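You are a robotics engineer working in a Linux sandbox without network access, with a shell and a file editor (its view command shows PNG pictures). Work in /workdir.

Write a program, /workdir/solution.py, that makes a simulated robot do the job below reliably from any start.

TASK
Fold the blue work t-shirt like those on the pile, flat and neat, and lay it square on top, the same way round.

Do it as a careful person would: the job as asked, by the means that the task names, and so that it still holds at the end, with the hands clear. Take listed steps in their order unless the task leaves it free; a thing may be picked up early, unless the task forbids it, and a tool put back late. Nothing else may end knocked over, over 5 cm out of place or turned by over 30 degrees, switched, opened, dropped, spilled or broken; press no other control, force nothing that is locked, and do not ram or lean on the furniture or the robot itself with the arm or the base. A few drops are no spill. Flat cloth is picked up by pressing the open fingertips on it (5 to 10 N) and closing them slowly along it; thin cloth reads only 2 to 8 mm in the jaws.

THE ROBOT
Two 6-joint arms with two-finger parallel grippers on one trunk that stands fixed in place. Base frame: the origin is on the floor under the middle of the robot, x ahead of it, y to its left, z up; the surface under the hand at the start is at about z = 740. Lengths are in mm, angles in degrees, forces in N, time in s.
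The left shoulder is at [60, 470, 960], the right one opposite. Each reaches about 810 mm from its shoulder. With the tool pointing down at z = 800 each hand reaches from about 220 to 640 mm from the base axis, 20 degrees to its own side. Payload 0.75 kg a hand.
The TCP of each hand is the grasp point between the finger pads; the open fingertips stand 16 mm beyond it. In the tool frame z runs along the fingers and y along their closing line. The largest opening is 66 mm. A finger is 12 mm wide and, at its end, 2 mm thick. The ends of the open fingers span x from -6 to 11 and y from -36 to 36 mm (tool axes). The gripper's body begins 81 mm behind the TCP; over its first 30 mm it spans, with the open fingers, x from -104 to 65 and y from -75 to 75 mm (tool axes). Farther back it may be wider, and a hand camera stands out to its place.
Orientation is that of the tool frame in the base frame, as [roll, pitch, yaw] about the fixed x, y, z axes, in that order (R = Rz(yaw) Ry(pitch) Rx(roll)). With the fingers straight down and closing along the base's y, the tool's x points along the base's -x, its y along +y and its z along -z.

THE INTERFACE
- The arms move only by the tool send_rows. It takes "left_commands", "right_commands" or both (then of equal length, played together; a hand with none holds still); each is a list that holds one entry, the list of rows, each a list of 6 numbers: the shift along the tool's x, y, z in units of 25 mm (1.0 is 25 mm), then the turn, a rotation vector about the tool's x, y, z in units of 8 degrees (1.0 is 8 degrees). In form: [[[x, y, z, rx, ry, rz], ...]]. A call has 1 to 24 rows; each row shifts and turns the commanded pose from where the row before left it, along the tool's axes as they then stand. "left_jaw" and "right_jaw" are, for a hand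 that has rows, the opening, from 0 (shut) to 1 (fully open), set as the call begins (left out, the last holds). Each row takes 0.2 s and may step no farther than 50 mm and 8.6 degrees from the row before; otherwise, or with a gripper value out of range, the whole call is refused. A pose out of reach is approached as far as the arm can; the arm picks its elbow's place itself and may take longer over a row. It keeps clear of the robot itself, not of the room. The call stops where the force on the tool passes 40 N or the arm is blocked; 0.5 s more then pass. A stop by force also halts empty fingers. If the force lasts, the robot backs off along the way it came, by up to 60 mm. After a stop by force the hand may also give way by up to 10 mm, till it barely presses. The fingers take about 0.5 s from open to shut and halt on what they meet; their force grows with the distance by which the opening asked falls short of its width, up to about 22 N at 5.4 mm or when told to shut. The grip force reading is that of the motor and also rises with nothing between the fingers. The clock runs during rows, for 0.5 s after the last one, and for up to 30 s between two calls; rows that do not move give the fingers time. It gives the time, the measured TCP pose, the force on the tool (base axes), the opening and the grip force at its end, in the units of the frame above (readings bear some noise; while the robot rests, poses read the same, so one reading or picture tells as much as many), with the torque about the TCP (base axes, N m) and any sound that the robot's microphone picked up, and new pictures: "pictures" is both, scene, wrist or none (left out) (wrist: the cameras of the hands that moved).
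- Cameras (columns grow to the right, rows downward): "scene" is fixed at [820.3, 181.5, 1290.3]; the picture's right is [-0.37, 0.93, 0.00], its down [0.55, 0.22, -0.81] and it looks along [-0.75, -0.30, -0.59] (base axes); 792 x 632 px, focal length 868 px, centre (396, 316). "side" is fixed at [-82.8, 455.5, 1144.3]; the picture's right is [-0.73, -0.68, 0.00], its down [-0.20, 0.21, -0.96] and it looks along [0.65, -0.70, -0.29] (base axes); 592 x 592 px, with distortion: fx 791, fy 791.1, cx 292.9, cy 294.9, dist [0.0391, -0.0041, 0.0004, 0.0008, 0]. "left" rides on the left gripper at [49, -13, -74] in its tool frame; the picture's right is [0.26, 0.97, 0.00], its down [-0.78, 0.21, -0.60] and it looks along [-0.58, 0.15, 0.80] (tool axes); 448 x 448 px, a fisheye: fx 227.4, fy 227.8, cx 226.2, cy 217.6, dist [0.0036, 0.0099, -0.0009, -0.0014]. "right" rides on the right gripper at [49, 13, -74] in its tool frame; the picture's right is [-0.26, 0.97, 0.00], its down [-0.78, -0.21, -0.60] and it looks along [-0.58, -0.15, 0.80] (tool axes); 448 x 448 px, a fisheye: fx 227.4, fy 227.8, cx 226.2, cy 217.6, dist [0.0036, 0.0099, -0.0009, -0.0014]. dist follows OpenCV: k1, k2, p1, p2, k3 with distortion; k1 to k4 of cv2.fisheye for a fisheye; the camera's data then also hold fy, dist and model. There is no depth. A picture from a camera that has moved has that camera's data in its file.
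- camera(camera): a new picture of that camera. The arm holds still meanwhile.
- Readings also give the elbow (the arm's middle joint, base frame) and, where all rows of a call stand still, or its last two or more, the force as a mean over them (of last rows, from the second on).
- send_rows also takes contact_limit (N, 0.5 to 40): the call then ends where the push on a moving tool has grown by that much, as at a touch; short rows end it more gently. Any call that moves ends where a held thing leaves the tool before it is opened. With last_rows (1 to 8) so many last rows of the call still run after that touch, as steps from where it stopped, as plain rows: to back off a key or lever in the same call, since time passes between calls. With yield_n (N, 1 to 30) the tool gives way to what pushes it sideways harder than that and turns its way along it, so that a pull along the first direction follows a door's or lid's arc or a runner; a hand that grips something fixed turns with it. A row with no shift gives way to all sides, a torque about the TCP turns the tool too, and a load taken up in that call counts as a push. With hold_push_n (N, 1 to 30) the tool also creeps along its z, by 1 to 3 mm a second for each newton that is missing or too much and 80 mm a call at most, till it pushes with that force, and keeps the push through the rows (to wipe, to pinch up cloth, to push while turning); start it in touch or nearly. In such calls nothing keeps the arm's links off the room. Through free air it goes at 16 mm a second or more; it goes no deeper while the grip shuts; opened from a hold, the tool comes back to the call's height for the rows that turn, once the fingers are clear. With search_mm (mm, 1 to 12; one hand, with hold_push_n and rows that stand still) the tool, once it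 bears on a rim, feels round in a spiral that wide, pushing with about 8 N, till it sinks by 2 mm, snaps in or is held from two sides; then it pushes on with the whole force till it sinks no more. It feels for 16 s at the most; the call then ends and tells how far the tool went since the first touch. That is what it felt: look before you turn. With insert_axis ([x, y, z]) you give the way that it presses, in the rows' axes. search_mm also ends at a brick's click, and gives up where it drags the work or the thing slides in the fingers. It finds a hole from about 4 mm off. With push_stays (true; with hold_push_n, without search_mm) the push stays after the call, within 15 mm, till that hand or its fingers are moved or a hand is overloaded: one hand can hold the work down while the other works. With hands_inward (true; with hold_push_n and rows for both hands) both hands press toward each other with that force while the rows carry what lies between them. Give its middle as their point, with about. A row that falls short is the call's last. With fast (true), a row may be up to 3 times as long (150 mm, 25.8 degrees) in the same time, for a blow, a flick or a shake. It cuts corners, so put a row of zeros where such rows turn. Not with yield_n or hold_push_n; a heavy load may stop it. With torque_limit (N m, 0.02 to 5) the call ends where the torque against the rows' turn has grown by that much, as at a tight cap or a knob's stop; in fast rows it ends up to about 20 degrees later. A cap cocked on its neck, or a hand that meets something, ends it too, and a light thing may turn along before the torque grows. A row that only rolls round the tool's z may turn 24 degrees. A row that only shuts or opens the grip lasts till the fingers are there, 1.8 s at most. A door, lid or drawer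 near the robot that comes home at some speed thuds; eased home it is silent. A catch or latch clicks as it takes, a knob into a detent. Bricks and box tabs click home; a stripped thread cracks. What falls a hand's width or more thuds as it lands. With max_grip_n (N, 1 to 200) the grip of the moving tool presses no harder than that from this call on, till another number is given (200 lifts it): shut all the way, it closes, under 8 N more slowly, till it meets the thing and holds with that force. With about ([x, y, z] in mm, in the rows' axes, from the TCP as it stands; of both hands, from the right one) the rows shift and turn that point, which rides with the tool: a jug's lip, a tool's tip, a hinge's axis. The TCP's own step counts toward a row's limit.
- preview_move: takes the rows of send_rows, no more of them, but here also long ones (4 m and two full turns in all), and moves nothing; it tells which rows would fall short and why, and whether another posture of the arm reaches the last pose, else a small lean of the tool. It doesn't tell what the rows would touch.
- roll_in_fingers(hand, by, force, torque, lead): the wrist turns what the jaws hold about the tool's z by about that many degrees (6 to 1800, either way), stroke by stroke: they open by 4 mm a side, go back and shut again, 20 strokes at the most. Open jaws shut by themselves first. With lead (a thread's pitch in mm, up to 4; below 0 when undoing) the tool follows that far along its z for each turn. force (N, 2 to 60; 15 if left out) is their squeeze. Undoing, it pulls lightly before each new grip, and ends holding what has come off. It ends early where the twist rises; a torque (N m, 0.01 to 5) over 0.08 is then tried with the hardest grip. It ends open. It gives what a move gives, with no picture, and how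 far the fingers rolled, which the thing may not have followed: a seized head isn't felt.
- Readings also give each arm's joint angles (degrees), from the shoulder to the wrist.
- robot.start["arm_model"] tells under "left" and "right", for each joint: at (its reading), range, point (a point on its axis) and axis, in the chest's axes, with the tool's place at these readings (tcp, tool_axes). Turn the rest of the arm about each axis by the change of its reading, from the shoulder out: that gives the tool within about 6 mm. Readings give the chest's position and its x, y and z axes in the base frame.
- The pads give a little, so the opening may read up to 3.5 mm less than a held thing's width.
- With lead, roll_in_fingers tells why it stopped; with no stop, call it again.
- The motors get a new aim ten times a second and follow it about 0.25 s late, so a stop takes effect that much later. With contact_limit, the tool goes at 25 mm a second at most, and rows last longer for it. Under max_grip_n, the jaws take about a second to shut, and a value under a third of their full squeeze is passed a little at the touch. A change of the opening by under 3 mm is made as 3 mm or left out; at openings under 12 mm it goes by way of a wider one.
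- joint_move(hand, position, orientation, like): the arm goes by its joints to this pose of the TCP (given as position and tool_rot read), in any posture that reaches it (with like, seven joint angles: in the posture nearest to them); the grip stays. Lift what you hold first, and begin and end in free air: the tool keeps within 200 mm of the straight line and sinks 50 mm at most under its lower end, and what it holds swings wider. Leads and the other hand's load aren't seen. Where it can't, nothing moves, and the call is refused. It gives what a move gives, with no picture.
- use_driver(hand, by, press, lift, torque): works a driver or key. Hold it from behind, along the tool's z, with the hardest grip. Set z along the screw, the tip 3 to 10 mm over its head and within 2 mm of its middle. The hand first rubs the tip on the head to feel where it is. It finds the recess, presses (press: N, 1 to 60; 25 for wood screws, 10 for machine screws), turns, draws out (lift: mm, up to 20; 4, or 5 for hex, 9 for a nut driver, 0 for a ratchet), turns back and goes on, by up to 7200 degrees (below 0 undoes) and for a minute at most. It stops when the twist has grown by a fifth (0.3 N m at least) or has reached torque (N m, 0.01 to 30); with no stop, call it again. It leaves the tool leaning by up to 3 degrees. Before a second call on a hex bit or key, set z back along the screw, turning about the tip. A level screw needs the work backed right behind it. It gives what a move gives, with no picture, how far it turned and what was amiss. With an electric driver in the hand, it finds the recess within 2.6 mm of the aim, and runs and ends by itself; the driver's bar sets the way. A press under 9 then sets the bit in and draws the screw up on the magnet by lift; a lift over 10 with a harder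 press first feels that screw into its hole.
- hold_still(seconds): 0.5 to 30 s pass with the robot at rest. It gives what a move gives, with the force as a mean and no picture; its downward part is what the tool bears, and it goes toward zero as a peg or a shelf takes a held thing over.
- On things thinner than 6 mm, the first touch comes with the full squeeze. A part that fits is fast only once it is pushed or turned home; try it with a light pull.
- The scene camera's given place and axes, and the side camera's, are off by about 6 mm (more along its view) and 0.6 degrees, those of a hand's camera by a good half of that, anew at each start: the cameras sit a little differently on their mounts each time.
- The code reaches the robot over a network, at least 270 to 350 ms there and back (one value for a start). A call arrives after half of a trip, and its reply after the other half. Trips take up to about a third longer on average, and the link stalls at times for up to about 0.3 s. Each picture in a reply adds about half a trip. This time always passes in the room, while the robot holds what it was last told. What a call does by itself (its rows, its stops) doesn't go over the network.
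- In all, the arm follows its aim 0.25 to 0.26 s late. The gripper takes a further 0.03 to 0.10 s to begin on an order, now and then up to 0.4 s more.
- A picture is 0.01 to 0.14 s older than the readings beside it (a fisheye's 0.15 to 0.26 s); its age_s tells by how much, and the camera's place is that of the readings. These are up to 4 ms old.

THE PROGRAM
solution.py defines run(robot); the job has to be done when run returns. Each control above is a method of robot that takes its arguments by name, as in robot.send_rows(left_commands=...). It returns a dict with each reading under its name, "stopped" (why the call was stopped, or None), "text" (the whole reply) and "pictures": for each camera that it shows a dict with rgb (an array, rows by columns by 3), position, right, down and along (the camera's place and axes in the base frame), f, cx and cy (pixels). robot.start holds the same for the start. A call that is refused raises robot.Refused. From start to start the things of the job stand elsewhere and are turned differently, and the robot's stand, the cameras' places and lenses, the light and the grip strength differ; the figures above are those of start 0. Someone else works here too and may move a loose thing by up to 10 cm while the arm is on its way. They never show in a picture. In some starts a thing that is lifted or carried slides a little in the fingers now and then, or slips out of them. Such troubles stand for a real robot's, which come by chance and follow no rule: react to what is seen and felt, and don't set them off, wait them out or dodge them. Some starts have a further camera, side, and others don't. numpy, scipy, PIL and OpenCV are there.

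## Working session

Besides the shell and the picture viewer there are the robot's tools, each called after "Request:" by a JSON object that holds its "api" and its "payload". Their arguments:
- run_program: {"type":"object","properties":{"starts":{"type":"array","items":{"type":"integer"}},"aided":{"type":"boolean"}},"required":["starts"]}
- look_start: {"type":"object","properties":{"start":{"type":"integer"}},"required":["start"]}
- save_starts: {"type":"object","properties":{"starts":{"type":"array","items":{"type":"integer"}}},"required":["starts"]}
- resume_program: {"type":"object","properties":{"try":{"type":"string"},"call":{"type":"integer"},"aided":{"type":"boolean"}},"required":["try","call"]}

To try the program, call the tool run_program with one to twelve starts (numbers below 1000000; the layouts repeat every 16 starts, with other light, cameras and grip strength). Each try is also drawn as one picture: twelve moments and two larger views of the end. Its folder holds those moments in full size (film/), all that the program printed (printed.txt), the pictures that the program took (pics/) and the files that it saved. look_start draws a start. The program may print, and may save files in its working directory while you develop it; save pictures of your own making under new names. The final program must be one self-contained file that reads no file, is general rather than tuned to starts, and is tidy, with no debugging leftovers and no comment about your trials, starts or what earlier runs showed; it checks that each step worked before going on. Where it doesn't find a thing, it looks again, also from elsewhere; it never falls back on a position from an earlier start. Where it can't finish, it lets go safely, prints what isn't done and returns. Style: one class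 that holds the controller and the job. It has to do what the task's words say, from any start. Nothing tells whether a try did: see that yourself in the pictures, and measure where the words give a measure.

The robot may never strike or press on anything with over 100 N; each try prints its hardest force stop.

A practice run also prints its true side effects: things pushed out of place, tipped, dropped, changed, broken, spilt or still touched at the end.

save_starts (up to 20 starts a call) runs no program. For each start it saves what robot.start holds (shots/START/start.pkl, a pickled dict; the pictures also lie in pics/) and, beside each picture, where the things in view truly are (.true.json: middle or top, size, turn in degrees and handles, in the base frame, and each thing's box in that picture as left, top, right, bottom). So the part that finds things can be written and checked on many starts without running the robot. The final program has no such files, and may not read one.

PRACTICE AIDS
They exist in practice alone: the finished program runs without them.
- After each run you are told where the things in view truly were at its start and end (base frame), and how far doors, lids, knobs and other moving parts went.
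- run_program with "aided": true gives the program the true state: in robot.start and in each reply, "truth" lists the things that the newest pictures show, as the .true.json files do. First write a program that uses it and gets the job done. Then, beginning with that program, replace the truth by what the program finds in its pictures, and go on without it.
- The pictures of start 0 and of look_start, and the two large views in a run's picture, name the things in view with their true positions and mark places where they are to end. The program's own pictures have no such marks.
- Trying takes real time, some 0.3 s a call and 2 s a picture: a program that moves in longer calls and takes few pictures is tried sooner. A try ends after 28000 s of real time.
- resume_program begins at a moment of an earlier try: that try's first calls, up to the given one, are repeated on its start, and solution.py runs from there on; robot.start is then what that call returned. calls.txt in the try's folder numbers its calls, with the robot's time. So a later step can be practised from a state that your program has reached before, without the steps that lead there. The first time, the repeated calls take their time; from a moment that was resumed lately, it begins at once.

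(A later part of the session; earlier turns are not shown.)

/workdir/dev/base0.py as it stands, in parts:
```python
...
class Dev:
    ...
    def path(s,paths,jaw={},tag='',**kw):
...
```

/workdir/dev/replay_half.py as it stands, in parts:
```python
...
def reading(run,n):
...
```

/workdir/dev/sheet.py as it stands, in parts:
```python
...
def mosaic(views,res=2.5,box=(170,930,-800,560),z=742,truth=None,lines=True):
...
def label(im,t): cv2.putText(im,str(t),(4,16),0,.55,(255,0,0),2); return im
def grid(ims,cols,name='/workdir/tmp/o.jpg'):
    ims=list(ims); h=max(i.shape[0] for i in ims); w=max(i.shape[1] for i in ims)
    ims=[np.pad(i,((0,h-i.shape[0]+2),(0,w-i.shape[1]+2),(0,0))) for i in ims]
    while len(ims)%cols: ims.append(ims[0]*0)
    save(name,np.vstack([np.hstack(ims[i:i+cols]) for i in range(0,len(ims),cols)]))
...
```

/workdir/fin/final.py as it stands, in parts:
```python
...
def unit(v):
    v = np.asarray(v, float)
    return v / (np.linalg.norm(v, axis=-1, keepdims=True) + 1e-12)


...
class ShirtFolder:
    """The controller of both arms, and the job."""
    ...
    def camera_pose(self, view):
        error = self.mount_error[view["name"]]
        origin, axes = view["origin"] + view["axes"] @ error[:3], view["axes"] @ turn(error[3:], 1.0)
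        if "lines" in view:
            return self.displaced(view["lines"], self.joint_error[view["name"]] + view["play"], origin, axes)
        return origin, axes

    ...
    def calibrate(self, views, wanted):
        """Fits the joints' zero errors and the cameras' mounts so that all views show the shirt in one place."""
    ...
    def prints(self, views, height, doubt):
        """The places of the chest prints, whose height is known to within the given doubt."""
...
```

View /workdir/tmp/j8.jpg

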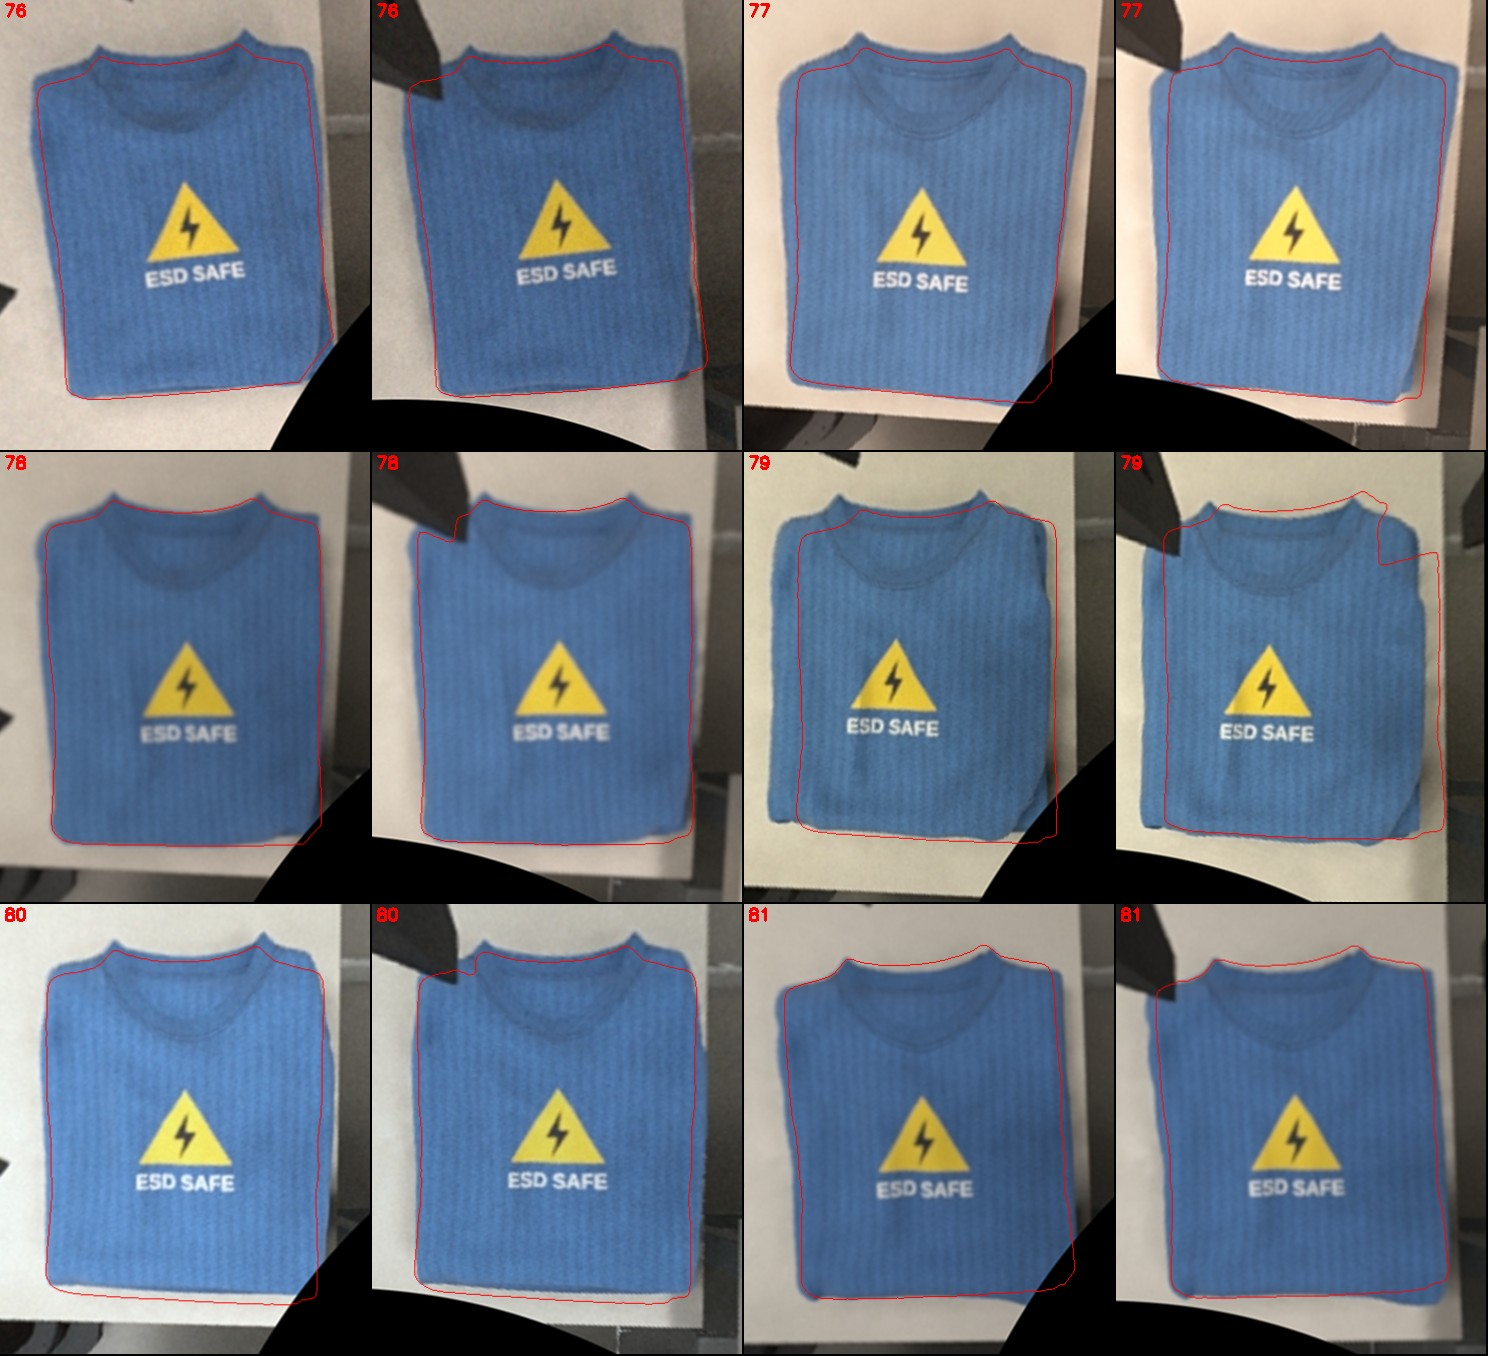

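```bash
cd /workdir/dev; cat > judge79.py <<'E'
from replay_half import *
E={79:(485,-528,-90,646,-520),63:(486,-530,-89,655,-533),78:(447,-586,-86,612,-578),80:(448,-534,-90,617,-539),73:(511,-580,-90,665,-594),68:(509,-541,-90,689,-541)}
def go(k):
    run=f"/workdir/runs/{'031' if k<72 else '033' if k<76 else '034'}_start{k}"
    ns=sorted({os.path.basename(f)[:3] for f in glob.glob(run+'/pics/*.png')})
    both=[n for n in ns if os.path.exists(f'{run}/pics/{n}_left.png') and os.path.exists(f'{run}/pics/{n}_right.png')]
    me=S.ShirtFolder(SimpleNamespace(start=reading(run,'000')))
    def V(nn):
        o=[]
        for n in nn: me.reading=reading(run,n); o+=me.views()
        return o
    views=V(both[:6]); marks=me.prints(views,760,10)
    shirt,pile=sorted((m[:2] for m in marks),key=lambda xy:abs(xy[1]))[:2]
    way,apart=S.unit(shirt-pile),np.linalg.norm(shirt-pile)
    me.calibrate(views,lambda xy:np.abs((xy-pile)@way-(apart+460)/2)<(apart+140)/2)
    x,y,yaw,nx,ny=E[k]; vs=[]
    for v in V(ns[-2:]):
        o,a=me.camera_pose(v); c=dict(v['picture']); c.update(position=o,right=a[:,0],down=a[:,1],along=a[:,2]); vs.append(('right',c))
    box=(x-270,x+270,y-230,y+230)
    im=mosaic(vs,res=1.,box=box,z=790,lines=False)
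    f=im.astype(float); m=cv2.morphologyEx(((f[...,2]-f[...,0])>28).astype('u1'),cv2.MORPH_OPEN,np.ones((3,3)))
    cs=max(cv2.findContours(m,cv2.RETR_EXTERNAL,cv2.CHAIN_APPROX_NONE)[0],key=cv2.contourArea); m=m*0; cv2.drawContours(m,[cs],-1,1,-1)
    cx=np.nonzero(m)[1].mean(); top=np.array([np.argmax(m[:,j]) if m[:,j].any() else 999 for j in range(460)],float)
    jl=int(cx-105)+np.argmin(top[int(cx-105):int(cx-45)]); jr=int(cx+45)+np.argmin(top[int(cx+45):int(cx+105)])
    mid=(jl+jr)/2; back=top[int(mid)-4:int(mid)+5].mean()
    sh=[230-(ny-y)-mid,270-(nx-x)-back]
    M=cv2.getRotationMatrix2D((230,270),-(yaw+90),1); M[:,2]+=M[:,:2]@sh
    im=cv2.warpAffine(im,M,(460,540)); m=cv2.warpAffine(m,M,(460,540),flags=0); r,c=np.nonzero(m)
    t='%d collar %d shift %s | beyond the true pile box: L %+d R %+d far %+d near %+d | size %d x %d'%(k,jr-jl,np.round(sh),87-c.min(),c.max()-373,84-r.min(),r.max()-456,np.ptp(r),np.ptp(c))
    for g,col in((0,(255,0,0)),(25,(255,160,0)),(-25,(0,255,0))): cv2.rectangle(im,(87-g,84-g),(373+g,456+g),col,1)
    return t,label(im[40:500,40:420].copy(),k)
with Pool(2) as p: R=p.map(go,list(E))
for t,_ in R: print(t)
grid([i for _,i in R],3,'/workdir/tmp/j9.jpg')
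E
python3 judge79.py
```

```text
79 collar 151 shift [10. -3.] | beyond the true pile box: L +12 R -6 far -5 near -9 | size 358 x 292
63 collar 151 shift [12. -1.] | beyond the true pile box: L +0 R +9 far +3 near +1 | size 376 x 295
78 collar 149 shift [ 0. -6.] | beyond the true pile box: L +3 R +1 far -3 near -14 | size 355 x 290
80 collar 149 shift [-2. -3.] | beyond the true pile box: L +3 R +8 far +2 near -13 | size 361 x 297
73 collar 151 shift [ 2. -8.] | beyond the true pile box: L -2 R +11 far -16 near +15 | size 371 x 295
68 collar 147 shift [10.  3.] | beyond the true pile box: L +4 R +7 far +14 near -19 | size 367 x 297
```

View /workdir/tmp/j9.jpg

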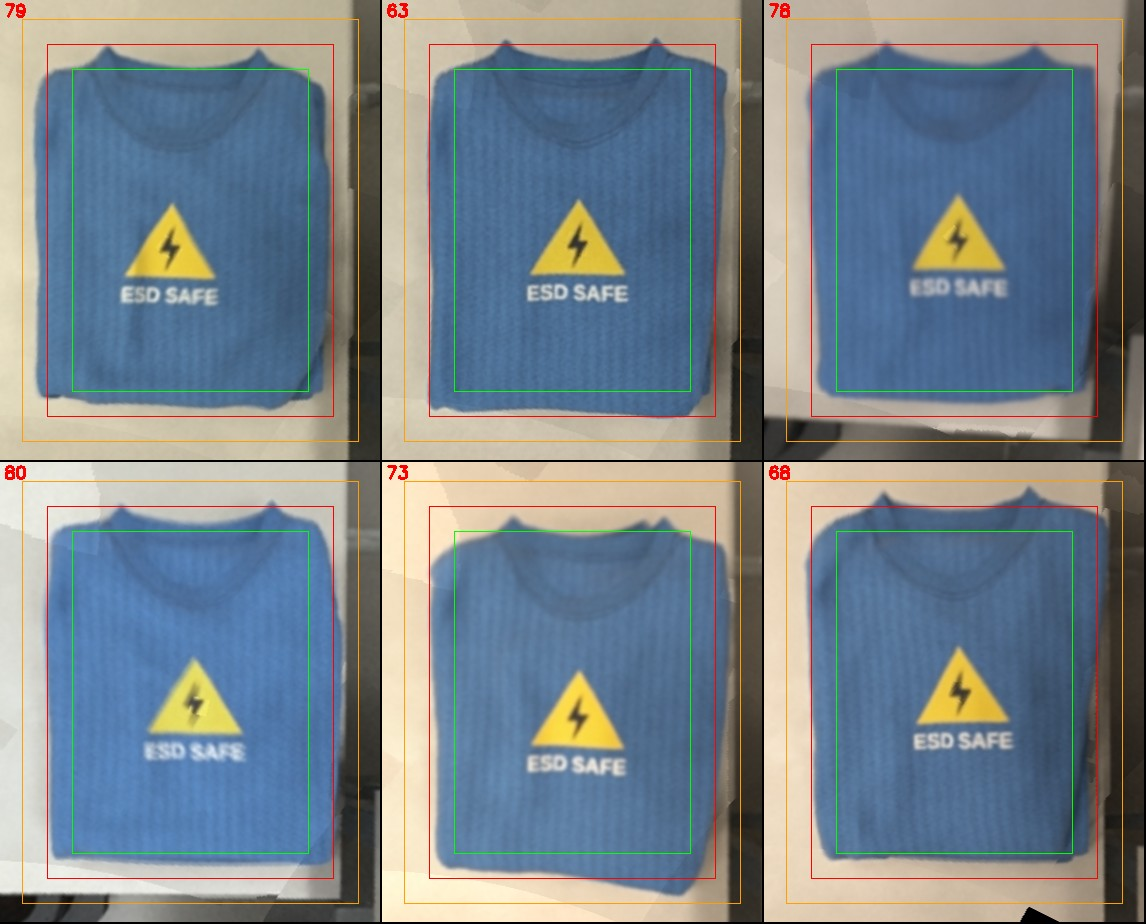

